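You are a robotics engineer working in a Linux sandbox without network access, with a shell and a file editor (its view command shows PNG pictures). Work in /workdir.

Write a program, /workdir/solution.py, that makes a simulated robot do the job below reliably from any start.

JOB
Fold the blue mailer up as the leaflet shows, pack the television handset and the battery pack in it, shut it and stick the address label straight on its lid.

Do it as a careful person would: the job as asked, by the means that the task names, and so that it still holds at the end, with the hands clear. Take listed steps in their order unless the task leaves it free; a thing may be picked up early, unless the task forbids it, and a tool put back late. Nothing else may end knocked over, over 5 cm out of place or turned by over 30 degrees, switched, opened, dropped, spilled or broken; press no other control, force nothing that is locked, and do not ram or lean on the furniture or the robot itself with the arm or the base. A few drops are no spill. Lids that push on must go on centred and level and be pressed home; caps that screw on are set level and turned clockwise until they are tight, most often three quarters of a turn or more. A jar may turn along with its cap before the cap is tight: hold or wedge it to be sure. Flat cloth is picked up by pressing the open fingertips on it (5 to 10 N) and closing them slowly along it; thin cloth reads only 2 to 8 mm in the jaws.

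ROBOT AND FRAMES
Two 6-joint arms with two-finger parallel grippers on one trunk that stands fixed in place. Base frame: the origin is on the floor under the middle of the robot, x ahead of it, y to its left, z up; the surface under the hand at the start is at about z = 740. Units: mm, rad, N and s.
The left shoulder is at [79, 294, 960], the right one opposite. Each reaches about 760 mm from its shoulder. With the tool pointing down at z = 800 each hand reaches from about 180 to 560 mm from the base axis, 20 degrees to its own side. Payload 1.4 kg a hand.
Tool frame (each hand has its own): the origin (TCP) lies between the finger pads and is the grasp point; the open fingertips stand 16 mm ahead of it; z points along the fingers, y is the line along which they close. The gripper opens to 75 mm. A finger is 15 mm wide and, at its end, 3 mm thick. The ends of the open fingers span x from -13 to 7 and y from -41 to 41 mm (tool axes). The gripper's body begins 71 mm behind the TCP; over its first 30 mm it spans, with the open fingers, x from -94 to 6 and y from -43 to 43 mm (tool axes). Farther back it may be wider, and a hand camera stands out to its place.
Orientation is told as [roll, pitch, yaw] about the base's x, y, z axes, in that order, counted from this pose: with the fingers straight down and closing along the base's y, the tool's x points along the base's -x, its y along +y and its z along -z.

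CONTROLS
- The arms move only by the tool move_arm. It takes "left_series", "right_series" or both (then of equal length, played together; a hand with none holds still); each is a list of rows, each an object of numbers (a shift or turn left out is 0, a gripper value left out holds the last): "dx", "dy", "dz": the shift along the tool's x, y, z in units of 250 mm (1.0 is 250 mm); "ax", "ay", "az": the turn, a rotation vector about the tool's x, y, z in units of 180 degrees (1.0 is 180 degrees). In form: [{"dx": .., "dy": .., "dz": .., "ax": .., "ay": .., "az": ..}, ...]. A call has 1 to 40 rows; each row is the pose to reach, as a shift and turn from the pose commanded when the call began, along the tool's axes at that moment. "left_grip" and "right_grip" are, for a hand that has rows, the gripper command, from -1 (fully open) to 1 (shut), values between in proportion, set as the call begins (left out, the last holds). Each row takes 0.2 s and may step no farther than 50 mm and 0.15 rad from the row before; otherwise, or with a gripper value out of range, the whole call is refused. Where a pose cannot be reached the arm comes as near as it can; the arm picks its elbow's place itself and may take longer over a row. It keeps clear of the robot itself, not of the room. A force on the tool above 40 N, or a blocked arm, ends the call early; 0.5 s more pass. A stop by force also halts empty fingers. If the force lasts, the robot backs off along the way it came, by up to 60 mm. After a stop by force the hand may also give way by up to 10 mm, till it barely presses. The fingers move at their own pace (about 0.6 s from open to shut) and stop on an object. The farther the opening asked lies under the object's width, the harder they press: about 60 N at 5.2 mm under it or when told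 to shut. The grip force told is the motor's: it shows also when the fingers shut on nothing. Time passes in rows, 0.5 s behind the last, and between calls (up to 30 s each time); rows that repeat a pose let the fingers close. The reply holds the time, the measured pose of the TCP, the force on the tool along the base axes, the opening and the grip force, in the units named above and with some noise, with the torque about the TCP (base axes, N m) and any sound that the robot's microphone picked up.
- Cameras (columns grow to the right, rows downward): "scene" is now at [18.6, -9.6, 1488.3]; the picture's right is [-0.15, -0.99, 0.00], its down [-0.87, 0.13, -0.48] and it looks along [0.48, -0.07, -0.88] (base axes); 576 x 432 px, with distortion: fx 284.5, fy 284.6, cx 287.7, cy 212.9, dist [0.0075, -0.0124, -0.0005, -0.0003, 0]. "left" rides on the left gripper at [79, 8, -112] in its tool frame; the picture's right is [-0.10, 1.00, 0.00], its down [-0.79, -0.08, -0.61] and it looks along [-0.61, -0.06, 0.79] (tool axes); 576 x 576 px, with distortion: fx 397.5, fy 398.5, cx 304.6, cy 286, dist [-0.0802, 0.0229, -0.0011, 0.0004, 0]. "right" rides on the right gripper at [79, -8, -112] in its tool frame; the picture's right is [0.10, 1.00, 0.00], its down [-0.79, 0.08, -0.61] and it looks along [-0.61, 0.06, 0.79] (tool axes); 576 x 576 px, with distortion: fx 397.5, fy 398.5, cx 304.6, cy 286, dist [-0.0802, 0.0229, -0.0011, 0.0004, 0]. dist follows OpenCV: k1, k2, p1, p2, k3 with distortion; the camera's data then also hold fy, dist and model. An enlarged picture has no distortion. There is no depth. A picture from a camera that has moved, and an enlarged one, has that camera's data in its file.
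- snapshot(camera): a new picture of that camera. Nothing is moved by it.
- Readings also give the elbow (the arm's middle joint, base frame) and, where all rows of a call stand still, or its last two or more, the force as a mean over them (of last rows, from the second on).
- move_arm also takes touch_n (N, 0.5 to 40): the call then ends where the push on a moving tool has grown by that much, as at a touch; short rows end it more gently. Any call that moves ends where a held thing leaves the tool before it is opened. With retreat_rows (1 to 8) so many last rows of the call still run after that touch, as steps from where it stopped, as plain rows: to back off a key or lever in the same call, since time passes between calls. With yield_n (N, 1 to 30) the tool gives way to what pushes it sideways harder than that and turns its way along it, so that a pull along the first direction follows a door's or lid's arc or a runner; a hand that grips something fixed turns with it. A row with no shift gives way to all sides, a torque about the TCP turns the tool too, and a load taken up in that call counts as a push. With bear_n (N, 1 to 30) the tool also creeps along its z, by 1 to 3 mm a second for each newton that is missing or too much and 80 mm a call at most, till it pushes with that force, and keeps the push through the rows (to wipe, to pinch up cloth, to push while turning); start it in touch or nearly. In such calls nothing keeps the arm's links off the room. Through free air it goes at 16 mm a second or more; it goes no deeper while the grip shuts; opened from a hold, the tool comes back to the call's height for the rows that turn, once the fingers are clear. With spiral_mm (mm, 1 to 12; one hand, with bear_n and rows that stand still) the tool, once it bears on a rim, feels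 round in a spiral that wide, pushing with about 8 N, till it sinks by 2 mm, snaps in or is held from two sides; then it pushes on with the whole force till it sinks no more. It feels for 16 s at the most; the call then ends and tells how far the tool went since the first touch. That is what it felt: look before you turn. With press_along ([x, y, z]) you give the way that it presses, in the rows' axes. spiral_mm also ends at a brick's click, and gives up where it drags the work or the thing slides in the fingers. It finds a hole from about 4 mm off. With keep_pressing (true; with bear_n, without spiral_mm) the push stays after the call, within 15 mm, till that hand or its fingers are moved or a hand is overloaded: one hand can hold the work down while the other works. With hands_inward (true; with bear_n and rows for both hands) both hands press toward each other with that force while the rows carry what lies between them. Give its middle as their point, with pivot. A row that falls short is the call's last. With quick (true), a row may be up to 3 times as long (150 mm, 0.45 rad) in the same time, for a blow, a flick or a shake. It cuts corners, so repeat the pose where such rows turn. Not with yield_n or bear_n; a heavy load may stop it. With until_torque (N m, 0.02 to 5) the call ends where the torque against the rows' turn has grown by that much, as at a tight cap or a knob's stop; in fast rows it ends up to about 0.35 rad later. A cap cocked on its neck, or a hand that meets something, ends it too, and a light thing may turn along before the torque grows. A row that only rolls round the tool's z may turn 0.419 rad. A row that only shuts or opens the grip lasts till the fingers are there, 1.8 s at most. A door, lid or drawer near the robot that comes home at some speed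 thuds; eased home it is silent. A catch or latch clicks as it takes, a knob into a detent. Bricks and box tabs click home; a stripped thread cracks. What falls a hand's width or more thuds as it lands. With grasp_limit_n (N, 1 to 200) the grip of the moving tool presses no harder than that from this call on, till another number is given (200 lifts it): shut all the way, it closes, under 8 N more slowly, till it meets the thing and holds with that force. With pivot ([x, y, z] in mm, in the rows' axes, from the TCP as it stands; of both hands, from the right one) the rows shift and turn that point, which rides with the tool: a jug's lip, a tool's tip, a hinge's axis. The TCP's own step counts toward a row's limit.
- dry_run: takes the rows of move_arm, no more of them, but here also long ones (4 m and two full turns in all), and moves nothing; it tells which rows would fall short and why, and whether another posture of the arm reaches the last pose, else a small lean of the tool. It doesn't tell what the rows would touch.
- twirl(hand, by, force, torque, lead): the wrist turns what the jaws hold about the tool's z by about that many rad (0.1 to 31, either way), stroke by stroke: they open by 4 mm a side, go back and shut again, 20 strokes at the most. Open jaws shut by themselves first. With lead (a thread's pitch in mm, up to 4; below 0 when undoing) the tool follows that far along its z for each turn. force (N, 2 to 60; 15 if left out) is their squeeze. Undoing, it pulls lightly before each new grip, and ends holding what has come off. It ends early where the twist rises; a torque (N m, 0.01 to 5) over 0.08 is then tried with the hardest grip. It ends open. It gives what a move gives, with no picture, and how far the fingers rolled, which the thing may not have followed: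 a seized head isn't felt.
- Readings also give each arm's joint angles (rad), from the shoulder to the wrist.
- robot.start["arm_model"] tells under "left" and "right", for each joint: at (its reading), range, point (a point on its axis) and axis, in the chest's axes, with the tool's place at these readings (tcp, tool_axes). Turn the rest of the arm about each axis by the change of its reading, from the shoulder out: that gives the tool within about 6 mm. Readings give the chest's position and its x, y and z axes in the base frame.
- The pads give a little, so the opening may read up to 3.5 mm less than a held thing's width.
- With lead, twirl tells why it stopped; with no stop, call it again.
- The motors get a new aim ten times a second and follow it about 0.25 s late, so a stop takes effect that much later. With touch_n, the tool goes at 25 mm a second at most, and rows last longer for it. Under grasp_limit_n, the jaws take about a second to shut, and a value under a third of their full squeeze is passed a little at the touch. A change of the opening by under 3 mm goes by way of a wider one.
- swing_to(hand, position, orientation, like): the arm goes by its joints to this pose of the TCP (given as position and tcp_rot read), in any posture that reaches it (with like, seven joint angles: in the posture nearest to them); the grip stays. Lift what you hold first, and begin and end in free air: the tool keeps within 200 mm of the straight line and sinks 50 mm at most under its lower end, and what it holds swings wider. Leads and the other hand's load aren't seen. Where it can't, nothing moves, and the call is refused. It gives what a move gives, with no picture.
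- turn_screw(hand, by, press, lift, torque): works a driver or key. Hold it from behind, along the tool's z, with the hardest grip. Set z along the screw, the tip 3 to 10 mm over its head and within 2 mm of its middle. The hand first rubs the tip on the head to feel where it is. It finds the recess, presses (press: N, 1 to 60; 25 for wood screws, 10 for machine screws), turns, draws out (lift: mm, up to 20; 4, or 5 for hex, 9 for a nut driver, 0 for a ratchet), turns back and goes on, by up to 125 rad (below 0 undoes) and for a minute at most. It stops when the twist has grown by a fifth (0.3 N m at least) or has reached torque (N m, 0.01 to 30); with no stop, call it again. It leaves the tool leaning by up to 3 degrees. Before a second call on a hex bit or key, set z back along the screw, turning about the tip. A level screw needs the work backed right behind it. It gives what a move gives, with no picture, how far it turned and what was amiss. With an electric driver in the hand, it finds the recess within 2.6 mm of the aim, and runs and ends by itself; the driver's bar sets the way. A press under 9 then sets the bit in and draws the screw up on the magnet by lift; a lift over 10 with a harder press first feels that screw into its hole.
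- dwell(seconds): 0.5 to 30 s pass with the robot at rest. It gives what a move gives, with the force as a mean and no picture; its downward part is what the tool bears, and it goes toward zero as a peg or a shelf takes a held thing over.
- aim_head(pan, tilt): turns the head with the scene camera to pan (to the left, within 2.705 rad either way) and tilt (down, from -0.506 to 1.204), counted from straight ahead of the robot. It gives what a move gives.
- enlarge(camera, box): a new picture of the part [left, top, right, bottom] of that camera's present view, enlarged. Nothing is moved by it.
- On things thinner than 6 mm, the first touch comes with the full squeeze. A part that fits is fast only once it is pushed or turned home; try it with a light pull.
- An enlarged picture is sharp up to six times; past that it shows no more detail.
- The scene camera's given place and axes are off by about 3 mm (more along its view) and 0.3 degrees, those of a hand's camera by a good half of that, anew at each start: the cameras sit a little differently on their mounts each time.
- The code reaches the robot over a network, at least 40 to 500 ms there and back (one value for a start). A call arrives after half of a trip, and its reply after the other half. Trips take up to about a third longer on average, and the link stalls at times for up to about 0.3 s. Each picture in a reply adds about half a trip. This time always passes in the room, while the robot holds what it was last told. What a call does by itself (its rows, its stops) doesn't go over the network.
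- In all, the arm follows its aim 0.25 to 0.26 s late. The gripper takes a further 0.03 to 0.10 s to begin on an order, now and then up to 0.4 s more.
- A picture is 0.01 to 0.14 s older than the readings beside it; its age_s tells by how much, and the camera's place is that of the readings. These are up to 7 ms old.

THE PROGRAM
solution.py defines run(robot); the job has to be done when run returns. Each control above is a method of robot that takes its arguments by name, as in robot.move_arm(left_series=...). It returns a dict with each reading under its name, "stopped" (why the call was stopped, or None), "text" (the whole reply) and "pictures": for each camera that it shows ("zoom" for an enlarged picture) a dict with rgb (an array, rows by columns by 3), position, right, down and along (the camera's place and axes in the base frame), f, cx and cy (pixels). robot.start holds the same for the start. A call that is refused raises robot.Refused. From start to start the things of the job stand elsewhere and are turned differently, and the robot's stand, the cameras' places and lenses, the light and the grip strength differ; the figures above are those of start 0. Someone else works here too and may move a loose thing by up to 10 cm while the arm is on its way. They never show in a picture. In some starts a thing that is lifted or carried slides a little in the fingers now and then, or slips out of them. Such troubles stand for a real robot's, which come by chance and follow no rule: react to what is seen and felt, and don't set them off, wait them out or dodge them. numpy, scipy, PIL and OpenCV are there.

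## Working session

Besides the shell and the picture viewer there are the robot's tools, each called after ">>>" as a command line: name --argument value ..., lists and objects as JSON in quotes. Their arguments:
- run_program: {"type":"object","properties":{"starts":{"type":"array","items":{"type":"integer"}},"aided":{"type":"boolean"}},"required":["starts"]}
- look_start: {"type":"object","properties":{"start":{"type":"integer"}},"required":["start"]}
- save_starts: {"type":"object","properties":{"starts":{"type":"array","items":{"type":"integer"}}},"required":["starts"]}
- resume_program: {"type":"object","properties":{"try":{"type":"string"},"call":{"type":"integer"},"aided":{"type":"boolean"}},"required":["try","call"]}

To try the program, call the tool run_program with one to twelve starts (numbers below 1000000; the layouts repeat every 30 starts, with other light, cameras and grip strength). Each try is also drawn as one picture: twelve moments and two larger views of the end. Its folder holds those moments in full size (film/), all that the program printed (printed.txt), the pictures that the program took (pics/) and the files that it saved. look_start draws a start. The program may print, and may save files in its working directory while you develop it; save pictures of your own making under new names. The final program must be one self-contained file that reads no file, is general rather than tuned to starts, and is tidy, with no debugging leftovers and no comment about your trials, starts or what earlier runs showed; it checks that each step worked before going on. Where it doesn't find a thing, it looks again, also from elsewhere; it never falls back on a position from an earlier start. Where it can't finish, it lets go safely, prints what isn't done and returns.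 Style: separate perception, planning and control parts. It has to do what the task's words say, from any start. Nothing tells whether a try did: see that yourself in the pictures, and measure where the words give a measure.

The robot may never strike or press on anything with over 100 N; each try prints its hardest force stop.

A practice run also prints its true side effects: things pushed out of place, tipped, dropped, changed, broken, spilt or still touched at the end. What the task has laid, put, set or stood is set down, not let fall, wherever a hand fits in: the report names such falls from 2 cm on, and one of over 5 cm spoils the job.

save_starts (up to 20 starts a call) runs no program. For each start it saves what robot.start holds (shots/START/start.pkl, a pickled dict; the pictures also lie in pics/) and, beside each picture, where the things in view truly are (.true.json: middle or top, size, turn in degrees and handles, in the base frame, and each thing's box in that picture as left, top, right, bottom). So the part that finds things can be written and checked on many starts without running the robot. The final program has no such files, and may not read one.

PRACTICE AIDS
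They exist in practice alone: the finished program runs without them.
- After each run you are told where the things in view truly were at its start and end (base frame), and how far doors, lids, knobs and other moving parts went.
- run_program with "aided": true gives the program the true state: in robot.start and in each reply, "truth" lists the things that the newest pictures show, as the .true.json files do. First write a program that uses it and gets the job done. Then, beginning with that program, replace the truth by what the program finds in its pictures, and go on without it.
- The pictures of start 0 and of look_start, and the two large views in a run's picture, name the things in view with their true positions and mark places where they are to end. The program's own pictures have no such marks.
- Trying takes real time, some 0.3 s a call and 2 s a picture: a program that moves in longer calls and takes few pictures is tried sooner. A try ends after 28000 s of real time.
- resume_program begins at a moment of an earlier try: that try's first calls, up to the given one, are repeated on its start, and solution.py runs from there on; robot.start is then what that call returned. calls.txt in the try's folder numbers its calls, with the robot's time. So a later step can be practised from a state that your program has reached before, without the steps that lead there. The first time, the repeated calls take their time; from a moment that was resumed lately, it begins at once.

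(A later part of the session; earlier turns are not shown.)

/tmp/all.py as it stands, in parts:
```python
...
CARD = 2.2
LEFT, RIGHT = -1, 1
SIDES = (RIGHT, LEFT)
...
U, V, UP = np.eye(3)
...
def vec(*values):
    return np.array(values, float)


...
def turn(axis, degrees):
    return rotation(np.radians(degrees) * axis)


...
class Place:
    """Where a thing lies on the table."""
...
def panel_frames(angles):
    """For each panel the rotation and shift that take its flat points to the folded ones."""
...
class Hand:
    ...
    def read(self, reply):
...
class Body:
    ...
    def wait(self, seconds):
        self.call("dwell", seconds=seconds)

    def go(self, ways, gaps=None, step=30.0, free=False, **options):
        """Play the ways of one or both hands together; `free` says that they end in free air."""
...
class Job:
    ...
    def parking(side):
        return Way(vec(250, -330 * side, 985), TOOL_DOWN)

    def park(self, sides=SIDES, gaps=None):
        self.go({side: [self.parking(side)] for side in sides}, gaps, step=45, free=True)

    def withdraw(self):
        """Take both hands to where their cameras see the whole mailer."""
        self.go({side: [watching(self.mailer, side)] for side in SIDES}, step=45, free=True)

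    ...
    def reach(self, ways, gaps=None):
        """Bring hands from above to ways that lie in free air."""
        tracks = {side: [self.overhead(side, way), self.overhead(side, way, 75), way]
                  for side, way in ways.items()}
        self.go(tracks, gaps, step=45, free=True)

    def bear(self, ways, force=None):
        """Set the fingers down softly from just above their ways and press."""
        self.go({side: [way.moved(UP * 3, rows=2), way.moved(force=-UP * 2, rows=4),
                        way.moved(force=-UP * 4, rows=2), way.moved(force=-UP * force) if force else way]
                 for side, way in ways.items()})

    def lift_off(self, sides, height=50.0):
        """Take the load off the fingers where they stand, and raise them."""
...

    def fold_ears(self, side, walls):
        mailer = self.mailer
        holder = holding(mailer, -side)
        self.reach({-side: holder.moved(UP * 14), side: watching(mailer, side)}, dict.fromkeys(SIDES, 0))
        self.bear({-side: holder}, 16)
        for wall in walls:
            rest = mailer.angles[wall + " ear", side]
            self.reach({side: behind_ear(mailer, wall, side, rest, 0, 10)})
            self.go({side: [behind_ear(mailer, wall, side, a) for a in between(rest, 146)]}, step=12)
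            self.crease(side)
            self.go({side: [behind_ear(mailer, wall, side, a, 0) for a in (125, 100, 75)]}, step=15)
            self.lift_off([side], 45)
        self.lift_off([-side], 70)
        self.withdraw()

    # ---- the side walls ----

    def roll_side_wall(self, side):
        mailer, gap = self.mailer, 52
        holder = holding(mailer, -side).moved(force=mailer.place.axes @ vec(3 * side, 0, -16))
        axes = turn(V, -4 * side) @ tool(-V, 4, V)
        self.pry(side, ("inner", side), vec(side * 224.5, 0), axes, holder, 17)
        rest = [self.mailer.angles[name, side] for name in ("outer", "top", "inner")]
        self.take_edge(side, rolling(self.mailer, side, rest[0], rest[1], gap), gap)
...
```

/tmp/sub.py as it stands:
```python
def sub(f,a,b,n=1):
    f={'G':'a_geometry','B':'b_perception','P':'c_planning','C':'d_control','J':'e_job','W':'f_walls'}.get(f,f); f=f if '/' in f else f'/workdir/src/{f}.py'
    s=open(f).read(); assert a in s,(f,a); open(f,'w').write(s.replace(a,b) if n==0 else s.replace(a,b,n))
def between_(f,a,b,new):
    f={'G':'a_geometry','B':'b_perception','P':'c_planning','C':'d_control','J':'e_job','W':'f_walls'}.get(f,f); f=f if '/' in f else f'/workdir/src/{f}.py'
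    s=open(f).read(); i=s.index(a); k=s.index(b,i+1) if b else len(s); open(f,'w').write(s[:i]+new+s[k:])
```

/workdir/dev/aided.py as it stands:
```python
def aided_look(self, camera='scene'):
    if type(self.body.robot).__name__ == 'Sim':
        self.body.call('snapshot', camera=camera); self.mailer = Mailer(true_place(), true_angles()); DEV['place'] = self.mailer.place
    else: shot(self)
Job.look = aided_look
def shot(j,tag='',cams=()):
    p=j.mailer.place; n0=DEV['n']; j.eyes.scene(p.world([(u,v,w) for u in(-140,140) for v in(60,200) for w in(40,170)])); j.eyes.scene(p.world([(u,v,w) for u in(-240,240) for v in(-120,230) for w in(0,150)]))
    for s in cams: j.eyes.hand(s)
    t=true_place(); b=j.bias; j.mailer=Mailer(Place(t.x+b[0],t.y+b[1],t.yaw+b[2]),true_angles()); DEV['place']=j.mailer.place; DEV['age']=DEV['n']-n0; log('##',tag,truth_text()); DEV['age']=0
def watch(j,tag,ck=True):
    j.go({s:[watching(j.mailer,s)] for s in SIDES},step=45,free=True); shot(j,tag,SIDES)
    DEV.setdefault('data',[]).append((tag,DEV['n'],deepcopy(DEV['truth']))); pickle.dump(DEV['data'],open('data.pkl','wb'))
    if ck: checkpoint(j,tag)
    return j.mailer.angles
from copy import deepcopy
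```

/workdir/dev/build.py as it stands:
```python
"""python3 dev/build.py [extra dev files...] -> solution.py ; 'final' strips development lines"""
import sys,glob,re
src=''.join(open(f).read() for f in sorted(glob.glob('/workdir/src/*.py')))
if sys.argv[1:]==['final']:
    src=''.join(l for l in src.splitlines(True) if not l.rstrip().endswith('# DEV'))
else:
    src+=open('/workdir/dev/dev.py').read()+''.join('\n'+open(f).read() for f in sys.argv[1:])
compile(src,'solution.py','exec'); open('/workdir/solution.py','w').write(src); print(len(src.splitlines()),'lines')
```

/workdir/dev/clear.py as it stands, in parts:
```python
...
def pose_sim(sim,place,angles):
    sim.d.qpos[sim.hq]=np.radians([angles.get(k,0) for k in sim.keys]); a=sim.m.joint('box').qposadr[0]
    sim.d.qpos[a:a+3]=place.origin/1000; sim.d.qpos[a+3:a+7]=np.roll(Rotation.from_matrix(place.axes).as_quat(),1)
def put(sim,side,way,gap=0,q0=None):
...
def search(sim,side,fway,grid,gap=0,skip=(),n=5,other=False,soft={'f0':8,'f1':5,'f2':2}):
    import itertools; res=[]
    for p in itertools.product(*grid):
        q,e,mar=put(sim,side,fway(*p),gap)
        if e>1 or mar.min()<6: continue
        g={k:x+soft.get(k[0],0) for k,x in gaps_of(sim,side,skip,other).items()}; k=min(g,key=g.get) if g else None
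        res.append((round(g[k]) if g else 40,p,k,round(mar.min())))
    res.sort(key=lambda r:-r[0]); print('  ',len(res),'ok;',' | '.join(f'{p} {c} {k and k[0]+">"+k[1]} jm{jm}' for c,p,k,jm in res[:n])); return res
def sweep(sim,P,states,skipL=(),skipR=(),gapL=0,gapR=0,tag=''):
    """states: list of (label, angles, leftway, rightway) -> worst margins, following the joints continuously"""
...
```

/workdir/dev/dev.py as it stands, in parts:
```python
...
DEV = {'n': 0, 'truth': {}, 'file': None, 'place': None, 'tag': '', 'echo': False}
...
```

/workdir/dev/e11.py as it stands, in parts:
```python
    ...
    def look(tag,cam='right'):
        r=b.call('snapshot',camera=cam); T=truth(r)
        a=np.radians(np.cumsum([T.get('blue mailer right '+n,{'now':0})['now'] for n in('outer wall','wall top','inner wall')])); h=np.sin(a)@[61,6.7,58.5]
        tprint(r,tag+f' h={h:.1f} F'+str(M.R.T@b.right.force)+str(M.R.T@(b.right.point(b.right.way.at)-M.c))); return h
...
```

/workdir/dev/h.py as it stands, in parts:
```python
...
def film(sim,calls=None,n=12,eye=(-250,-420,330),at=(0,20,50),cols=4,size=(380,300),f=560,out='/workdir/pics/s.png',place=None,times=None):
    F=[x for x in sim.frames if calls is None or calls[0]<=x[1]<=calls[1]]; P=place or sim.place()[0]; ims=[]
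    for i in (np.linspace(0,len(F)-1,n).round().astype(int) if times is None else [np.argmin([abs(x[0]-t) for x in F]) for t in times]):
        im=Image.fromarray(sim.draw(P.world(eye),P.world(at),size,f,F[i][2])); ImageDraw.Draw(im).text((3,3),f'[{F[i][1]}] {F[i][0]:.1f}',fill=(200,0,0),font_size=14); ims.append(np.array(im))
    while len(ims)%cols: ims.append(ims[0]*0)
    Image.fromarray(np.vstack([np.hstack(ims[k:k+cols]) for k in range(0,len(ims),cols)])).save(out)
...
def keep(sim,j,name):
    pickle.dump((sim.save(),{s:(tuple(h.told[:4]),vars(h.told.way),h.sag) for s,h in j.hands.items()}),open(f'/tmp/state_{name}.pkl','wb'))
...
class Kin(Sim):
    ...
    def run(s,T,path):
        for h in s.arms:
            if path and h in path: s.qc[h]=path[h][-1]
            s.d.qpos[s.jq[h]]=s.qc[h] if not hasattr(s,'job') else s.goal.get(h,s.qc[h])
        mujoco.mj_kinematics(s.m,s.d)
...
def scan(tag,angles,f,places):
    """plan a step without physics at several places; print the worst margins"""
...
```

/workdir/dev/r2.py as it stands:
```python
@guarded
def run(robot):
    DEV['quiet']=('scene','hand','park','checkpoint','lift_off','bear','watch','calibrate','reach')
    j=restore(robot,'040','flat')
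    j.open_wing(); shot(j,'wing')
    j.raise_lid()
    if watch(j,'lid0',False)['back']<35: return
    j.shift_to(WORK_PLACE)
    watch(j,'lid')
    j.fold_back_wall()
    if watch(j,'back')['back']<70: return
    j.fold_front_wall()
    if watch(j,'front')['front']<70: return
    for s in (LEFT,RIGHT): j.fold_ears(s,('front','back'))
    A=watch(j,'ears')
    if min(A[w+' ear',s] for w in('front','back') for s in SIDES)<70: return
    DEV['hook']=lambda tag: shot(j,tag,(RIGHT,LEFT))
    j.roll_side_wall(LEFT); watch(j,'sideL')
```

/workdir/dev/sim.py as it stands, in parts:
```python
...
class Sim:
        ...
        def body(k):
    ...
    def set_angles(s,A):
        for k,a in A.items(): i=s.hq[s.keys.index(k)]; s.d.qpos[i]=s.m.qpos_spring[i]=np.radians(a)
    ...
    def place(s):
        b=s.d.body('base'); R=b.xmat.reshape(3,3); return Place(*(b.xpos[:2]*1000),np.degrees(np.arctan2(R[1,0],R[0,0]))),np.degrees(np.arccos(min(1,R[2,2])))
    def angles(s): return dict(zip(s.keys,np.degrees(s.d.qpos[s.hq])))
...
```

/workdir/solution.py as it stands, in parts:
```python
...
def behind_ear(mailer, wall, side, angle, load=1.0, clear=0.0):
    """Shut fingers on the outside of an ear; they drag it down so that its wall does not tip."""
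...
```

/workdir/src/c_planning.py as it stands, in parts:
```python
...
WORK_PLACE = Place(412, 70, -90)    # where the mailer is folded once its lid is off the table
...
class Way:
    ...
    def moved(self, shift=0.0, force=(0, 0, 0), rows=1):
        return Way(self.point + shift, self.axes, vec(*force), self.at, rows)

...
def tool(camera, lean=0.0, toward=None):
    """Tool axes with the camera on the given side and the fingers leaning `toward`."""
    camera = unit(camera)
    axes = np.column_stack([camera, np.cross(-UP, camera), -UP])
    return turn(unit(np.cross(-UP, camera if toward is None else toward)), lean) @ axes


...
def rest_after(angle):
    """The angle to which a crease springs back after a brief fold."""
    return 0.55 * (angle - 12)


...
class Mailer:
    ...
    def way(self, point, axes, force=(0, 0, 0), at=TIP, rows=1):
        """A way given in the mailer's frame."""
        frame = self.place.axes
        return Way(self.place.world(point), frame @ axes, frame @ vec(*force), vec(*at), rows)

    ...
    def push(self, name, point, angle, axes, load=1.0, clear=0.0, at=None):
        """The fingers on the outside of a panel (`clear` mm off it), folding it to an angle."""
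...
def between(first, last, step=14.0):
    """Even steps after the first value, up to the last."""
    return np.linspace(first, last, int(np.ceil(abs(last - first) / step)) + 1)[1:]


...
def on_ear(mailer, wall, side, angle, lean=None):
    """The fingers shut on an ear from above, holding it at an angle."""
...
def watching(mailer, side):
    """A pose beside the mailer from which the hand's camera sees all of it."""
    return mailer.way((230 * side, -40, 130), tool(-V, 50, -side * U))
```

View /workdir/pics/s.png

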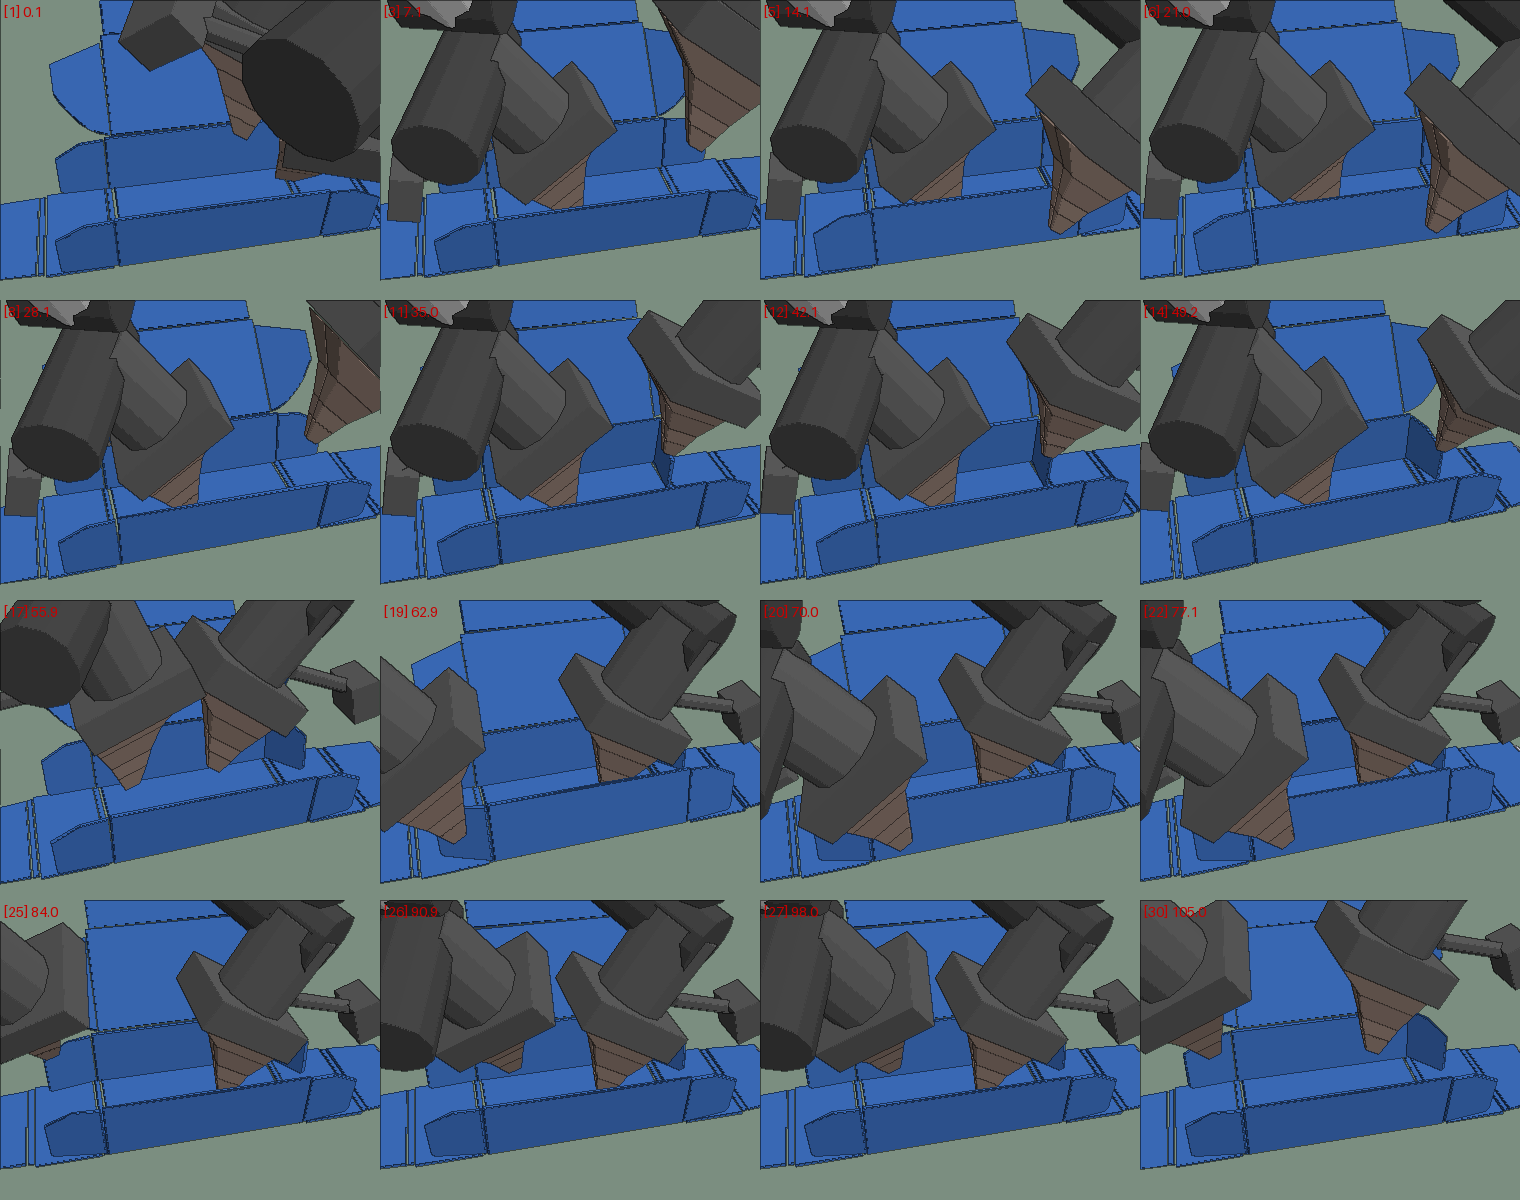

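```bash
cd /workdir && cat dev/sheet.py; python3 dev/sheet.py 037 2 560 '12*'
```

```text
import sys,glob
from PIL import Image,ImageDraw
def sheet(files,out,cols=3,w=576):
    ims=[Image.open(f).convert('RGB') for f in files]
    ims=[i.resize((w,int(i.height*w/i.width)),Image.LANCZOS) for i in ims]
    h=max(i.height for i in ims); rows=(len(ims)+cols-1)//cols
    W=Image.new('RGB',(w*min(cols,len(ims)),h*rows))
    for k,(i,f) in enumerate(zip(ims,files)):
        ImageDraw.Draw(i).text((3,3),f.split('/')[-1][:-4],fill=(255,0,0),font_size=14); W.paste(i,((k%cols)*w,(k//cols)*h))
    W.save(out)
if __name__=='__main__':
    run=sorted(glob.glob('/workdir/runs/'+sys.argv[1]+'*'))[-1]
    cols=int(sys.argv[2]); w=int(sys.argv[3]); fs=[]
    for p in sys.argv[4:]: fs+=sorted(glob.glob(run+'/'+(p if '/' in p else 'pics/'+p)+'*.png'))
    sheet(fs,'/workdir/pics/s.png',cols,w); print(run,len(fs))
/workdir/runs/037_start15 4
```

View /workdir/pics/s.png

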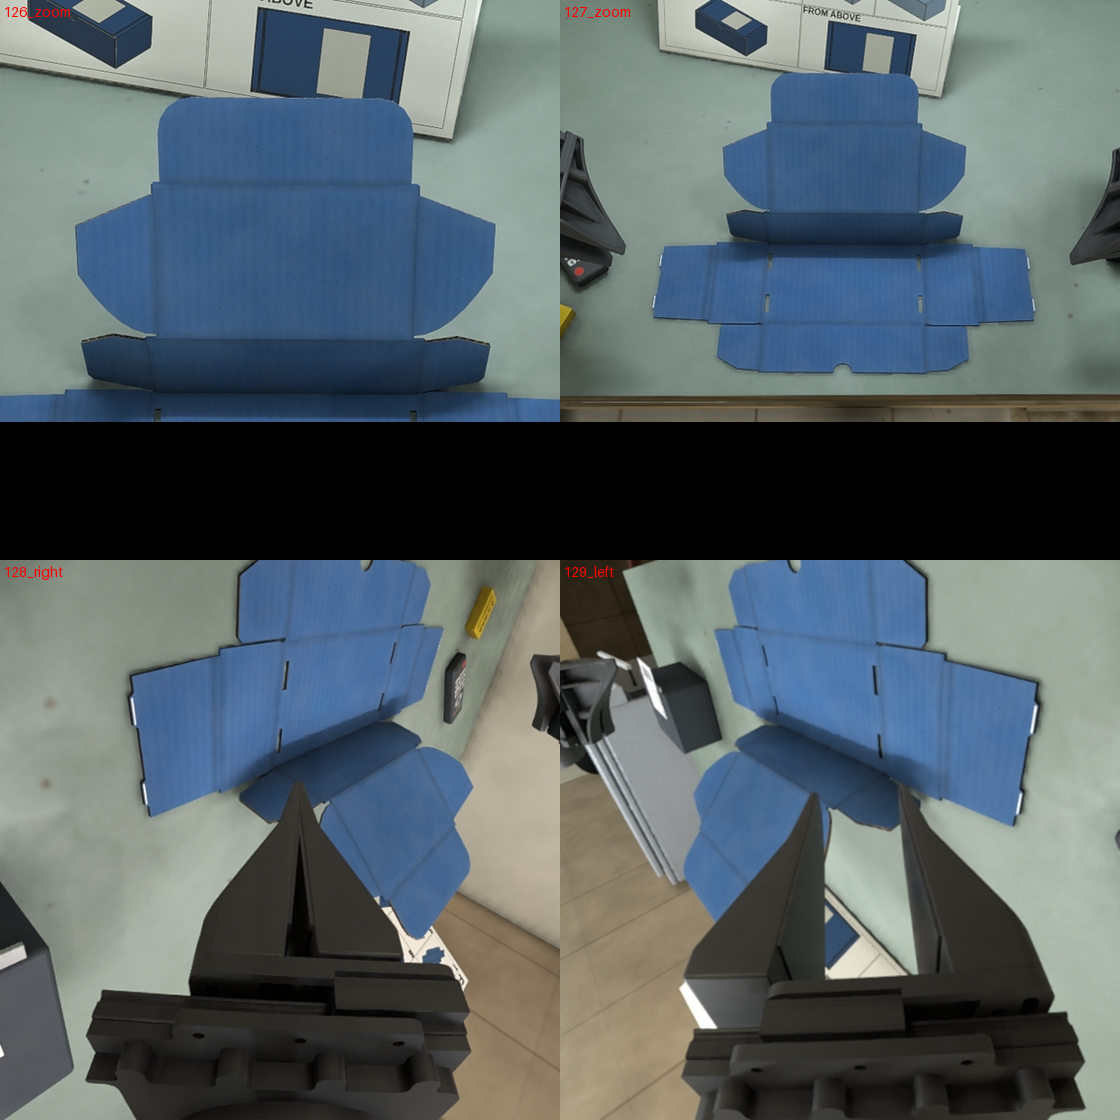

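```bash
cd /workdir && cat dev/sub.py && cat > /tmp/e.py <<'EOF'
exec(open('/workdir/dev/sub.py').read())
between_(P,'def on_ear(','ROLL = (','''def on_ear(mailer, wall, side, angle, lean=None, stand=None, far=127, high=85):
    """The fingers shut on an ear from above, holding it at an angle."""
    back = 1 if wall == "back" else -1
    lean = (25 if wall == "back" else 0) if lean is None else lean
    stand = np.interp(angle, (20, 120), (mailer.angles[wall], 88 + 4 * back)) if stand is None else stand
    frame, shift = panel_frames({wall: stand, (wall + " ear", side): angle})[wall + " ear", side]
    camera, ahead = side * back * U, -back * V
    axes = turn(UP, -side * back * lean) @ np.column_stack([camera, np.cross(ahead, camera), ahead])
    return mailer.way(frame @ vec(side * far, back * high, CARD / 2) + shift, frame @ axes), stand


''')
EOF
python3 /tmp/e.py; cat > /tmp/c1.py <<'EOF'
exec(open('/workdir/dev/h.py').read())
P=WORK_PLACE; sim=Sim(P,[])
for side in SIDES:
  for wall,leans in(('front',(-8,0,8)),('back',(15,25,35))):
    for lean in leans:
        A={'front':85,'back':83,'lid':-34,('wing',RIGHT):21}
        if wall=='back': A['front ear',side]=85
        if side==LEFT: A['front ear',RIGHT]=A['back ear',RIGHT]=85
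        m=Mailer(P,A); H=m.way((-side*135,0,CARD),tool(-side*U-.4*V,22,side*U),(0,0,-10)); st=[]
        for a in(14,30,60,90,120,148):
            w,stand=on_ear(m,wall,side,a,lean); st.append((str(a),{**A,wall:stand,(wall+' ear',side):a},*((w,H) if side==LEFT else (H,w))))
        sk=[('f0,f1,f2',wall+'_ear'+('R' if side>0 else 'L'))]; hs=[('f0,f1,f2',x) for x in('outer','table','top','inner')]
        sweep(sim,P,st,*((sk,hs) if side==LEFT else (hs,sk)),2,2,tag=f'{side} {wall} {lean} z={(P.axes.T@w.axes[:,2]).round(2)}')
EOF
python3 /tmp/c1.py
```

```text
def sub(f,a,b,n=1):
    f={'G':'a_geometry','B':'b_perception','P':'c_planning','C':'d_control','J':'e_job','W':'f_walls'}.get(f,f); f=f if '/' in f else f'/workdir/src/{f}.py'
    s=open(f).read(); assert a in s,(f,a); open(f,'w').write(s.replace(a,b) if n==0 else s.replace(a,b,n))
def between_(f,a,b,new):
    f={'G':'a_geometry','B':'b_perception','P':'c_planning','C':'d_control','J':'e_job','W':'f_walls'}.get(f,f); f=f if '/' in f else f'/workdir/src/{f}.py'
    s=open(f).read(); i=s.index(a); k=s.index(b,i+1) if b else len(s); open(f,'w').write(s[:i]+new+s[k:])Traceback (most recent call last):
  File "/tmp/e.py", line 2, in <module>
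    between_(P,'def on_ear(','ROLL = (','''def on_ear(mailer, wall, side, angle, lean=None, stand=None, far=127, high=85):
             ^
NameError: name 'P' is not defined
Traceback (most recent call last):
  File "/tmp/c1.py", line 11, in <module>
    w,stand=on_ear(m,wall,side,a,lean); st.append((str(a),{**A,wall:stand,(wall+' ear',side):a},*((w,H) if side==LEFT else (H,w))))
    ^^^^^^^
TypeError: cannot unpack non-iterable Way object
```

```bash
cd /workdir && printf '\nG,B,P,C,J,W="GBPCJW"\n' >> dev/sub.py && python3 /tmp/e.py && python3 /tmp/c1.py
```

```text
1 front -8 z=[-0.1  0.2 -1. ] AA=33(148:5[-152,-44,-94]>5[-96,16,-75]) Lc=13(14:body>wingL) Rc=2(148:f2>front) Rj=4(14:j6)
1 front 0 z=[ 0.   0.1 -1. ] AA=22(148:5[-152,-44,-94]>5[-96,16,-75]) Lc=13(14:body>wingL) Rc=5(148:f1>front) Rj=8(14:j6)
1 front 8 z=[ 0.1  0.  -1. ] AA=25(148:5[-152,-44,-94]>5[-96,16,-75]) Lc=13(14:body>wingL) Rc=2(60:body>wingR) Rj=12(14:j6)
1 back 15 z=[ 0.2  0.2 -1. ] AA=38(148:5[-152,-44,-94]>5[93,1,-121]) Lc=-1(120:body>wingL) Rc=-21(14:body>wingR) Rj=21(148:j6)
1 back 25 z=[ 0.4  0.3 -0.9] AA=24(148:5[-88,-47,-76]>5[93,1,-121]) Lc=-1(120:body>wingL) Rc=-18(14:body>wingR) Rj=16(148:j6)
1 back 35 z=[ 0.5  0.3 -0.8] AA=23(148:5[-88,-47,-76]>5[93,1,-121]) Lc=-1(120:body>wingL) Rc=-11(14:body>wingR) Rj=11(148:j6)
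-1 front -8 z=[ 0.1  0.2 -1. ] Lc=2(148:f2>front) Lj=26(14:j6) Rc=2(14:body>wingR)
-1 front 0 z=[ 0.   0.1 -1. ] AA=33(148:5[-88,-47,-76]>5[-114,85,-103]) Lc=5(148:f1>front) Lj=31(14:j6) Rc=2(14:body>wingR)
-1 front 8 z=[-0.1  0.  -1. ] AA=34(148:5[-88,-47,-76]>5[-114,85,-103]) Lc=7(148:f1>front) Lj=35(14:j6) Rc=2(14:body>wingR)
-1 back 15 z=[-0.2  0.2 -1. ] AA=26(148:5[93,1,-121]>5[-114,85,-103]) Lc=-11(148:body>wingL) Lj=37(148:j6) Rc=-11(120:body>wingR)
-1 back 25 z=[-0.4  0.3 -0.9] AA=23(148:5[93,1,-121]>5[-114,85,-103]) Lc=1(14:body>wingL) Lj=32(148:j6) Rc=-11(120:body>wingR)
-1 back 35 z=[-0.5  0.3 -0.8] AA=25(148:5[24,-106,-93]>5[-152,-44,-94]) Lc=5(14:body>wingL) Lj=28(148:j6) Rc=-11(120:body>wingR)
```

```bash
cd /workdir && cat > /tmp/e.py <<'EOF'
exec(open('/workdir/dev/sub.py').read())
between_(P,'def on_ear(','ROLL = (','''def on_ear(mailer, wall, side, angle):
    """The fingers shut on an ear from above, holding it at an angle and its wall near upright."""
    back, lean, upright = (1, 32, 88) if wall == "back" else (-1, 0, 85)
    stand = np.interp(angle, (20, 100), (mailer.angles[wall], upright))
    frame, shift = panel_frames({wall: stand, (wall + " ear", side): angle})[wall + " ear", side]
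    camera, ahead = side * back * U, -back * V
    axes = turn(UP, -side * back * lean) @ np.column_stack([camera, np.cross(ahead, camera), ahead])
    return mailer.way(frame @ vec(side * (127 - 2 * back), back * 83, CARD / 2) + shift, frame @ axes)


''')
between_(W,'    def fold_ears(','    # ---- the side walls','''    def fold_ears(self, side, walls):
        mailer = self.mailer
        holder = mailer.way((-140 * side, -12, CARD), tool(-side * U - 0.4 * V, 22, side * U))
        self.reach({-side: holder.moved(UP * 14), side: watching(mailer, side)}, {-side: 0, side: 36})
        self.bear({-side: holder}, 12)
        for wall in walls:
            rest = mailer.angles[wall + " ear", side]
            grip = on_ear(mailer, wall, side, max(rest, 14))
            astride = replace(grip, point=on_ear(mailer, wall, side, rest).point)
            self.reach({side: astride.moved(UP * 45)}, {side: 36})
            self.go({side: [astride]}, step=15)
            self.go({side: [grip.moved(rows=5)]}, {side: 0}, grasp_limit_n=25)
            self.go({side: [on_ear(mailer, wall, side, a) for a in between(max(rest, 14), 148)]})
            self.body.wait(10)
            self.go({side: [on_ear(mailer, wall, side, a) for a in between(148, 92)]})
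            self.go({}, {side: 18}, grasp_limit_n=200)
            self.lift_off([side], 55)
        self.lift_off([-side], 70)
        self.withdraw()

''')
EOF
python3 /tmp/e.py; cat > /tmp/t5.py <<'EOF'
exec(open('/workdir/dev/h.py').read())
DEV['quiet']+=('lift_off',)
sim=Sim(Place(412,70,-90),[]); j=Job(sim); j.park(gaps={1:0,-1:0}); sim.rec=True
sim.set_angles({'back':83,'lid':-35,('wing',RIGHT):21,'front':85,('back ear',1):-13,('back ear',-1):-13}); sim.run(.5,None); j.look()
for s in SIDES: j.fold_ears(s,('front','back')); j.look()
keep(sim,j,'ears')
film(sim,n=16)
EOF
time python3 /tmp/t5.py | cut -c1-260
```

```text
[1] park<<module> t=2 |r[ 250 -331  245] F[ 1  1 -4] g-0 |l[250 330 245] F[7 0 4] g-0 box(412,70,-90,t0)
[2] aided_look<<module> F=85 B=82 L=-36 Rbe=-13 Rw=21 Lbe=-13
[6] fold_ears<<module> t=15 |r[127 -56  32] F[-1  1  3] g36    L.f+0>outerL:16
[7] fold_ears<<module> t=17 |r[127 -49  33] F[ 3 -7  1] g2 box(412,69,-90,t0) Rfe=14   L.f+0>outerL:16 R.f+0>front_earR:15 R.f+1>front_earR:15 R.f-0>front_earR:9 R.f-1>front_earR:17
[8] fold_ears<<module> t=22 |r[ 72 -29  36] F[-5  8  1] g2 box(418,69,-88,t0) F=83 Rfe=140   L.f+0>outerL:18 R.f+0>front_earR:16 R.f+1>front_earR:16 R.f-0>front_earR:21 R.f-1>front_earR:19
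[9] fold_ears<<module> t=32 |r[ 72 -26  36] F[-4  7  1] g2 box(421,70,-87,t0) F=81   L.f+0>outerL:17 R.f+0>front_earR:12 R.f+1>front_earR:11 R.f-0>front_earR:21 R.f-1>front_earR:9
[10] fold_ears<<module> t=35 |r[ 96 -15  38] F[-5  8  0] g2 box(419,70,-87,t0) F=82 Rfe=89   L.f+0>outerL:22 R.f+0>front_earR:8 R.f+1>front_earR:14 R.f-0>front_earR:18 R.f-1>front_earR:14
[11] fold_ears<<module> t=36 |r[ 94 -16  38] F[-5  8  0] g18 F=85 Rfe=85   L.f+0>outerL:16 R.f+0>front_earR:15 R.f+1>front_earR:16 R.f-0>front_earR:10 R.f-1>front_earR:17
[14] fold_ears<<module> t=43 |r[126  72  45] F[0 3 7] g36 box(420,70,-87,t0) B=70 L=-37   L.f+0>outerL:17 R.f-0>back_earR:6 R.f-1>wingR:4 R.f-2>wingR:2
[15] fold_ears<<module> t=45 |r[121  55  37] F[-3 10 -1] g-0 B=82 L=-36   L.f+0>outerL:17 R.body>wingR:1 R.f-0>back_earR:3 R.f-2>wingR:2
[16] fold_ears<<module> t=50 |r[64 41 36] F[ 17 -16  -2] g-0    L.f+0>outerL:15
[17] fold_ears<<module> t=60    L.f+0>outerL:15
[18] fold_ears<<module> t=63 |r[91 29 38] F[-7  6 -1] g-0    L.f+0>outerL:15
[19] fold_ears<<module> t=64 |r[91 29 38] F[-7  6 -1] g18    L.f+0>outerL:15
[22] withdraw<fold_ears t=72 |r[231 -36 133] F[-2 -7  0] g18 |l[-232  -39  131] F[ 4 -8  0] g-0
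[23] aided_look<<module>
[27] fold_ears<<module> t=84 |l[-128  -56   31] F[0 1 4] g36    R.f-0>outerR:15
[28] fold_ears<<module> t=85 |l[-128  -47   33] F[-1 -6  2] g2 box(421,71,-87,t0) Lfe=13   L.f+0>front_earL:32 L.f+1>front_earL:10 L.f-0>front_earL:11 L.f-1>front_earL:26 R.f-0>outerR:20
[29] fold_ears<<module> t=90 |l[-71 -30  36] F[3 8 0] g3 box(425,71,-89,t1) F=83 Lfe=140   L.f+0>front_earL:21 L.f+1>front_earL:26 L.f-0>front_earL:16 L.f-1>front_earL:18 R.f-0>outerR:23
[30] fold_ears<<module> t=100 |l[-70 -25  37] F[ 2  6 -1] g2 box(429,70,-90,t1) F=81   L.f+0>front_earL:18 L.f+1>front_earL:8 L.f-0>front_earL:11 L.f-1>front_earL:11 R.f-0>outerR:16
[31] fold_ears<<module> t=104 |l[-96 -15  37] F[3 8 0] g2 box(426,70,-89,t0) F=83 Lfe=89   L.f+0>front_earL:18 L.f+1>front_earL:13 L.f-0>front_earL:11 L.f-1>front_earL:15 R.f-0>outerR:21
[32] fold_ears<<module> t=105 |l[-94 -16  37] F[ 2  7 -1] g18 F=85 Lfe=85   L.f+0>front_earL:9 L.f+1>front_earL:8 L.f-0>front_earL:10 L.f-1>front_earL:8 R.f-0>outerR:15
[35] fold_ears<<module> t=112 |r[138 -11   5] F[-1  1 15] g-0 |l[-125   75   46] F[-1  2  8] g36 B=72 Lbe=-17   L.f+0>back_earL:5 L.f+1>wingL:1 R.f-0>outerR:15
[36] fold_ears<<module> t=114 |l[-131   75   47] F[-3 10  3] g-0 B=82 Lbe=-10   L.f+0>back_earL:5 L.f-0>back_earL:10 R.f-0>outerR:16
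[37] fold_ears<<module> t=119 |l[-67  42  35] F[-7 -7  1] g-0 Lbe=-13   L.f+0>back_earL:6 R.f-0>outerR:15
[38] fold_ears<<module> t=129    R.f-0>outerR:15
[39] fold_ears<<module> t=132 |l[-92  29  37] F[ 4  6 -2] g-0    R.f-0>outerR:15
[40] fold_ears<<module> t=133 |l[-92  29  37] F[ 4  6 -2] g18    R.f-0>outerR:15
[43] withdraw<fold_ears t=140 |r[232 -38 133] F[3 9 0] g-0 |l[-232  -38  132] F[ 4 -7  0] g18
[44] aided_look<<module>
real	0m25.821s
user	0m25.740s
sys	0m0.164s
```

```bash
cd /workdir && cat > /tmp/c2.py <<'EOF'
exec(open('/workdir/dev/h.py').read())
P=WORK_PLACE; sim=Sim(P,[])
for side in SIDES:
    A={'front':85,'back':83,'lid':-34,('wing',RIGHT):21,('front ear',side):85,('back ear',side):-13}
    m=Mailer(P,A); pose_sim(sim,P,A); put(sim,-side,Job.parking(-side))
    def f(rot,tilt,dv,dw):
        w=on_ear(m,'back',side,-13); ax=P.axes@turn(U,tilt)@P.axes.T@on_ear(m,'back',side,rot).axes
        return replace(w,axes=ax).moved(P.axes@vec(0,dv,dw))
    search(sim,side,f,[(-13,0,14,28),(0,8,16,24),(-6,-3,0),(0,)],gap=28,n=8,soft={})
EOF
python3 /tmp/c2.py
```

```text
   48 ok; (0, 24, -6, 0) -3 f2>wingR jm56 | (-13, 24, -6, 0) -4 f1>back_earR jm42 | (28, 24, 0, 0) -4 f0>back_earR jm58 | (-13, 24, -3, 0) -5 f2>wingR jm42 | (14, 24, -3, 0) -5 f2>wingR jm62 | (0, 24, -3, 0) -6 f2>wingR jm56 | (14, 24, -6, 0) -6 f0>back_earR jm61 | (-13, 24, 0, 0) -7 f2>wingR jm42
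   48 ok; (0, 24, -3, 0) 0 f1>wingL jm36 | (-13, 24, -3, 0) -1 f1>back_earL jm21 | (14, 24, 0, 0) -1 f1>wingL jm52 | (-13, 16, -6, 0) -2 f1>wingL jm21 | (-13, 24, 0, 0) -2 f1>wingL jm21 | (0, 24, -6, 0) -2 f1>back_earL jm36 | (0, 16, -6, 0) -3 f1>wingL jm36 | (0, 24, 0, 0) -3 f1>wingL jm36
```

```bash
cd /workdir && cat > /tmp/e.py <<'EOF'
exec(open('/workdir/dev/sub.py').read())
sub(P,'def on_ear(','''def behind_ear(mailer, side, angle, load=1.0, clear=0.0):
    """The fingers under the lid's wing, pushing a back ear forward."""
    return mailer.push(("back ear", side), (side * 129, 78), angle, tool(-V, 58, -side * U), load, clear)


def on_ear(''')
between_(W,'    def fold_ears(','    # ---- the side walls','''    def fold_ears(self, side, walls):
        mailer = self.mailer
        holder = mailer.way((-140 * side, -12, CARD), tool(-side * U - 0.4 * V, 22, side * U))
        self.reach({-side: holder.moved(UP * 14), side: watching(mailer, side)}, dict.fromkeys(SIDES, 0))
        self.bear({-side: holder}, 14)
        rests = {wall: mailer.angles[wall + " ear", side] for wall in walls}
        if rests.get("back", 90) < 28:
            rests["back"] = self.nudge_back_ear(side)
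        for wall, rest in rests.items():
            self.twist_ear(side, wall, rest)
        self.lift_off([-side], 70)
        self.withdraw()

    def nudge_back_ear(self, side):
        """Push a back ear out from under the wing; tell the angle at which it will rest."""
        mailer, top = self.mailer, 92
        rest, outward = mailer.angles["back ear", side], mailer.place.axes @ U * side
        start = behind_ear(mailer, side, rest, 0, 13)
        self.reach({side: start.moved(40 * outward)})
        self.go({side: [start] + [behind_ear(mailer, side, a) for a in between(rest, top)]}, step=12)
        self.go({side: [self.hands[side].way.moved(force=self.hands[side].way.force, rows=4),
                        behind_ear(mailer, side, 60, 0), behind_ear(mailer, side, 40, 0).moved(35 * outward)]})
        self.lift_off([side], 70)
        return rest_after(top) - 4

    def twist_ear(self, side, wall, rest):
        """Take an ear in the fingers and turn it far enough for it to rest square to its wall."""
        mailer, first = self.mailer, max(rest, 14)
        grip = on_ear(mailer, wall, side, first)
        astride = replace(grip, point=on_ear(mailer, wall, side, rest).point)
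        self.reach({side: astride.moved(-48 * astride.axes @ UP)}, {side: 34})
        self.go({side: [astride]}, step=15)
        self.go({side: [grip.moved(rows=5)]}, {side: 0}, grasp_limit_n=25)
        self.go({side: [on_ear(mailer, wall, side, angle) for angle in between(first, 146)]})
        self.body.wait(10)
        self.go({side: [on_ear(mailer, wall, side, angle) for angle in between(146, 90)]})
        self.go({}, {side: 18}, grasp_limit_n=200)
        self.lift_off([side], 55)

''')
EOF
python3 /tmp/e.py; time python3 /tmp/t5.py | cut -c1-260
```

```text
[1] park<<module> t=2 |r[ 250 -331  245] F[ 1  1 -4] g-0 |l[250 330 245] F[7 0 4] g-0 box(412,70,-90,t0)
[2] aided_look<<module> F=85 B=82 L=-36 Rbe=-13 Rw=21 Lbe=-13
[6] nudge_back_ear<fold_ears t=15 |r[98 28 32] F[ 4  9 -2] g-0 box(410,70,-91,t1) B=86 Rbe=90   L.f+0>outerL:19 R.f+0>back_earR:3 R.f+1>back_earR:1
[7] nudge_back_ear<fold_ears t=17 |r[162  47  28] F[-1 -9  3] g-0 box(410,70,-91,t0) B=82 Rbe=46   L.f+0>outerL:19 R.f+0>back_earR:4
[10] twist_ear<fold_ears t=25 |r[128 -55  32] F[-2  1  3] g34    L.f+0>outerL:19
[11] twist_ear<fold_ears t=27 |r[130 -46  35] F[ 3 -4  2] g1 box(413,69,-89,t0) Rfe=13 Lt=2   L.f+0>outerL:21 R.f+0>front_earR:26 R.f+1>front_earR:33 R.f-0>front_earR:28 R.f-1>front_earR:28
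[12] twist_ear<fold_ears t=32 |r[ 70 -31  37] F[-4  5  2] g2 |l[-137  -11    5] F[ 0  1 18] g-0 box(415,69,-89,t0) F=83 Rfe=140   L.f+0>outerL:21 R.f+0>front_earR:21 R.f+1>front_earR:14 R.f-0>front_earR:19 R.f-1>front_earR:27
[13] twist_ear<fold_ears t=42 |r[ 70 -28  37] F[-3  4  2] g2 box(417,69,-88,t0) F=82 Lt=2   L.f+0>outerL:19 R.f+0>front_earR:13 R.f+1>front_earR:12 R.f-0>front_earR:12 R.f-1>front_earR:5
[14] twist_ear<fold_ears t=45 |r[ 98 -14  39] F[-5  8  0] g2 F=83 Rfe=87   L.f+0>outerL:19 R.f+0>front_earR:13 R.f+1>front_earR:11 R.f-0>front_earR:11 R.f-1>front_earR:8
[15] twist_ear<fold_ears t=46 |r[ 96 -16  39] F[-5  8  0] g18 F=85 Rfe=85   L.f+0>outerL:19 R.f+0>front_earR:14 R.f+1>front_earR:14 R.f-0>front_earR:11 R.f-1>front_earR:13
[18] twist_ear<fold_ears t=53 |r[115  41  37] F[ 4 -6  1] g34    L.f+0>outerL:17
[19] twist_ear<fold_ears t=55 |r[120  44  36] F[ 4 -6  1] g2 B=84 Rbe=43   L.f+0>outerL:21 R.f+0>back_earR:21 R.f+1>back_earR:21 R.f-0>back_earR:7 R.f-1>back_earR:15
[20] twist_ear<fold_ears t=59 |r[70 33 36] F[ 16 -13  -1] g3 box(411,68,-90,t0) B=86 Rbe=140   L.f+0>outerL:19 R.f+0>back_earR:20 R.f+1>back_earR:8 R.f-0>back_earR:26 R.f-1>back_earR:16
[21] twist_ear<fold_ears t=69 |r[71 29 36] F[ 13 -11   0] g2 box(408,68,-92,t0) B=85   L.f+0>outerL:19 R.f+0>back_earR:13 R.f-0>back_earR:26 R.f-1>back_earR:1
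[22] twist_ear<fold_ears t=72 |r[97 21 38] F[-4  3  1] g2 box(412,69,-90,t0) Rbe=89 Lt=2   L.f+0>outerL:22 R.f+0>back_earR:16 R.f+1>back_earR:6 R.f-0>back_earR:26 R.f-1>back_earR:10
[23] twist_ear<fold_ears t=73 |r[92 27 40] F[-3  2  0] g18 B=82 Rbe=86   L.f+0>outerL:20 R.f+0>back_earR:12 R.f+1>back_earR:0 R.f-0>back_earR:12
[26] withdraw<fold_ears t=80 |r[231 -37 133] F[-2 -7  0] g18 |l[-232  -39  131] F[ 4 -8  0] g-0 Rbe=85
[27] aided_look<<module>
[31] nudge_back_ear<fold_ears t=93 |l[-97  29  32] F[-8 10 -2] g-0 box(411,69,-90,t1) B=87 Lbe=90   L.f-0>back_earL:5 L.f-1>back_earL:1 R.f-0>outerR:18
[32] nudge_back_ear<fold_ears t=95 |l[-162   45   27] F[  5 -11   3] g-0 box(411,68,-90,t0) B=82 Lbe=46   L.f-0>back_earL:3 R.f-0>outerR:18
[35] twist_ear<fold_ears t=103 |l[-128  -55   32] F[1 1 4] g34 box(411,69,-90,t0)   R.f-0>outerR:17
[36] twist_ear<fold_ears t=105 |l[-129  -47   34] F[-1 -6  2] g2 box(413,69,-91,t0) Lfe=13   L.f+0>front_earL:27 L.f+1>front_earL:35 L.f-0>front_earL:24 L.f-1>front_earL:30 R.f-0>outerR:23
[37] twist_ear<fold_ears t=110 |r[137 -11   5] F[-1  1 17] g-0 |l[-70 -30  37] F[ 3  8 -1] g2 box(417,69,-92,t0) F=83 Lfe=140   L.f+0>front_earL:24 L.f+1>front_earL:12 L.f-0>front_earL:13 L.f-1>front_earL:31 R.f-0>outerR:20
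[38] twist_ear<fold_ears t=120 |l[-70 -25  38] F[ 2  6 -1] g2 box(420,69,-94,t0) F=81   L.f+0>front_earL:11 L.f+1>front_earL:8 L.f-0>front_earL:12 L.f-1>front_earL:11 R.f-0>outerR:17
[39] twist_ear<fold_ears t=123 |l[-98 -13  39] F[2 8 0] g2 box(419,69,-93,t0) F=82 Lfe=87   L.f+0>front_earL:11 L.f+1>front_earL:13 L.f-0>front_earL:9 L.f-1>front_earL:8 R.f-0>outerR:19
[40] twist_ear<fold_ears t=124 |l[-96 -15  38] F[1 7 0] g18 F=85 Lfe=85   L.f+0>front_earL:7 L.f+1>front_earL:7 L.f-0>front_earL:7 L.f-1>front_earL:7 R.f-0>outerR:17
[43] twist_ear<fold_ears t=131 |l[-116   42   37] F[-2 -7  1] g34    R.f-0>outerR:17
[44] twist_ear<fold_ears t=132 |l[-121   45   37] F[-2 -5  1] g2 box(420,69,-93,t0) B=84 Lbe=44   L.f+0>back_earL:19 L.f-0>back_earL:19 R.f-0>outerR:18
[45] twist_ear<fold_ears t=137 |l[-67  35  35] F[-6 -7  1] g3 box(414,71,-91,t0) B=87 Lbe=140   L.f+0>back_earL:26 L.f-0>back_earL:22 R.f-0>outerR:20
[46] twist_ear<fold_ears t=147 |l[-68  30  35] F[-4 -6  1] g2 box(411,71,-90,t0) B=85   L.f+0>back_earL:26 L.f-0>back_earL:22 R.f-0>outerR:17
[47] twist_ear<fold_ears t=150 |l[-96  21  36] F[2 3 1] g2 box(414,70,-91,t0) Lbe=90   L.f+0>back_earL:26 L.f-0>back_earL:17 R.f-0>outerR:20
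[48] twist_ear<fold_ears t=151 |l[-94  28  39] F[2 2 0] g18 B=82 Lbe=85   L.f+0>back_earL:13 L.f-0>back_earL:13 R.f-0>outerR:18
[51] withdraw<fold_ears t=158 |r[231 -38 133] F[2 8 0] g-0 |l[-232  -38  132] F[ 4 -7 -1] g18
[52] aided_look<<module>
real	0m32.600s
user	0m32.320s
sys	0m0.225s
```

```bash
cd /workdir && cat > /tmp/k.py <<'EOF'
exec(open('/workdir/dev/h.py').read())
X=lambda *xs:[(x,70,-90) for x in xs]
for s in SIDES:
  scan(f'ears{s}',{'back':84,'lid':-34,'front':86},lambda j:j.fold_ears(s,('front','back')),X(385,400,415,430,445))
EOF
python3 /tmp/k.py; python3 dev/build.py dev/aided.py dev/r2.py; cat dev/lg.sh
```

```text
ears1 (385, 70, -90):   | (400, 70, -90):   | (415, 70, -90):   | (430, 70, -90):   | (445, 70, -90): right hand does not reach [481.  -2. 771.] 
ears-1 (385, 70, -90):   | (400, 70, -90):   | (415, 70, -90):   | (430, 70, -90):   | (445, 70, -90): left hand does not reach [516. 239. 815.] 
1529 lines
grep -v '^  File\|^    \S\|^           \|^$\|^Traceback\|^The above' /workdir/runs/$1*/log.txt | sed 's/<run//; s/^\(\[[0-9]*\]\) \([a-z_]*\)<[a-z_<>]* /\1 \2 /; s/\[ */[/g; s/  */ /g' | cut -c1-${2:-200}
```

>>> resume_program --try "040_start19" --call 47 --aided true

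```text
start 19: the program ran to its end; ended at 237 s after 67 calls; force stops 0; side effects: order is still touched; order front is still touched; picture: runs/043_start19/film.png
truly, at the start (base frame, mm): blue mailer middle [344.0, -33.0, 741.0], turned -100.0 degrees; television handset middle [586.0, 404.0, 749.0], turned -23.0 degrees; blue mailer inside top [348.0, -34.0, 743.0], turned -100.0 degrees; battery pack middle [577.0, 236.0, 748.0], turned 178.0 degrees; address label middle [426.0, -299.0, 815.0], turned -80.0 degrees; blue mailer right outer wall middle [321.0, -160.0, 741.0], turned to -0.0 degrees (shut 90.0, open 0.0); blue mailer right front ear middle [241.0, -135.0, 741.0], turned to -0.0 degrees (shut 90.0, open 0.0); blue mailer right wall top middle [315.0, -193.0, 741.0], turned to 0.0 degrees (shut 90.0, open 0.0); blue mailer front wall middle [261.0, -18.0, 741.0], turned to -0.0 degrees (shut 90.0, open 0.0); blue mailer right back ear middle [405.0, -165.0, 741.0], turned to 0.0 degrees (shut 90.0, open 0.0); blue mailer right inner wall middle [310.0, -226.0, 741.0], turned to 0.0 degrees (shut 90.0, open 0.0); blue mailer back wall middle [427.0, -48.0, 741.0], turned to -0.0 degrees (shut 90.0, open 0.0); blue mailer left front ear middle [283.0, 98.0, 741.0], turned to -0.0 degrees (shut 90.0, open 0.0); blue mailer left inner wall middle [379.0, 160.0, 741.0], turned to 0.0 degrees (shut 90.0, open 0.0); blue mailer left wall top middle [373.0, 127.0, 741.0], turned to 0.0 degrees (shut 90.0, open 0.0); blue mailer left outer wall middle [367.0, 94.0, 741.0], turned to -0.0 degrees (shut 90.0, open 0.0)
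truly, at the end (base frame, mm): blue mailer middle [399.0, 73.0, 741.0], turned -91.0 degrees; television handset middle [586.0, 404.0, 749.0], turned -23.0 degrees; blue mailer inside top [403.0, 72.0, 743.0], turned -91.0 degrees; battery pack middle [577.0, 236.0, 748.0], turned 178.0 degrees; address label middle [426.0, -299.0, 815.0], turned -80.0 degrees; blue mailer front wall middle [314.0, 74.0, 742.0], turned to 0.0 degrees (shut 90.0, open 0.0); blue mailer back wall middle [456.0, 71.0, 772.0], turned to 83.5 degrees (shut 90.0, open 0.0); blue mailer right outer wall middle [396.0, -56.0, 741.0], turned to 0.0 degrees (shut 90.0, open 0.0); blue mailer right back ear middle [461.0, -46.0, 770.0], turned to -19.0 degrees (shut 90.0, open 0.0); blue mailer right front ear middle [313.0, -45.0, 742.0], turned to 0.3 degrees (shut 90.0, open 0.0); blue mailer right wall top middle [396.0, -90.0, 742.0], turned to 0.3 degrees (shut 90.0, open 0.0); blue mailer lid middle [494.0, 71.0, 842.0], turned to -34.1 degrees (shut 90.0, open 0.0); blue mailer right lid wing middle [485.0, -37.0, 848.0], turned to 22.6 degrees (shut 90.0, open 0.0); blue mailer right inner wall middle [395.0, -124.0, 742.0], turned to 0.0 degrees (shut 90.0, open 0.0); blue mailer left front ear middle [318.0, 193.0, 742.0], turned to 0.2 degrees (shut 90.0, open 0.0); blue mailer left back ear middle [466.0, 189.0, 770.0], turned to -19.0 degrees (shut 90.0, open 0.0)
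truly, parts that move: blue mailer right outer wall turns from 90 (shut) to 0 (open) degrees: -0 at the start, -0 to -0 on the way, 0 at the end; blue mailer right front ear turns from 90 (shut) to 0 (open) degrees: -0 at the start, -0 to 0.3 on the way, 0.3 at the end; blue mailer right wall top turns from 90 (shut) to 0 (open) degrees: 0 at the start, 0 to 0.6 on the way, 0.3 at the end; blue mailer front wall turns from 90 (shut) to 0 (open) degrees: -0 at the start, -0 to 0.2 on the way, 0 at the end; blue mailer right back ear turns from 90 (shut) to 0 (open) degrees: 0 at the start, -37.8 to 0.1 on the way, -19 at the end; blue mailer right inner wall turns from 90 (shut) to 0 (open) degrees: 0 at the start, 0 to 0 on the way, 0 at the end; blue mailer back wall turns from 90 (shut) to 0 (open) degrees: -0 at the start, -0.1 to 149.3 on the way, 83.5 at the end; blue mailer left front ear turns from 90 (shut) to 0 (open) degrees: -0 at the start, -0 to 0.2 on the way, 0.2 at the end
ck lid 92
ck back 110
EXC Setback('a hand could not follow its way')
```

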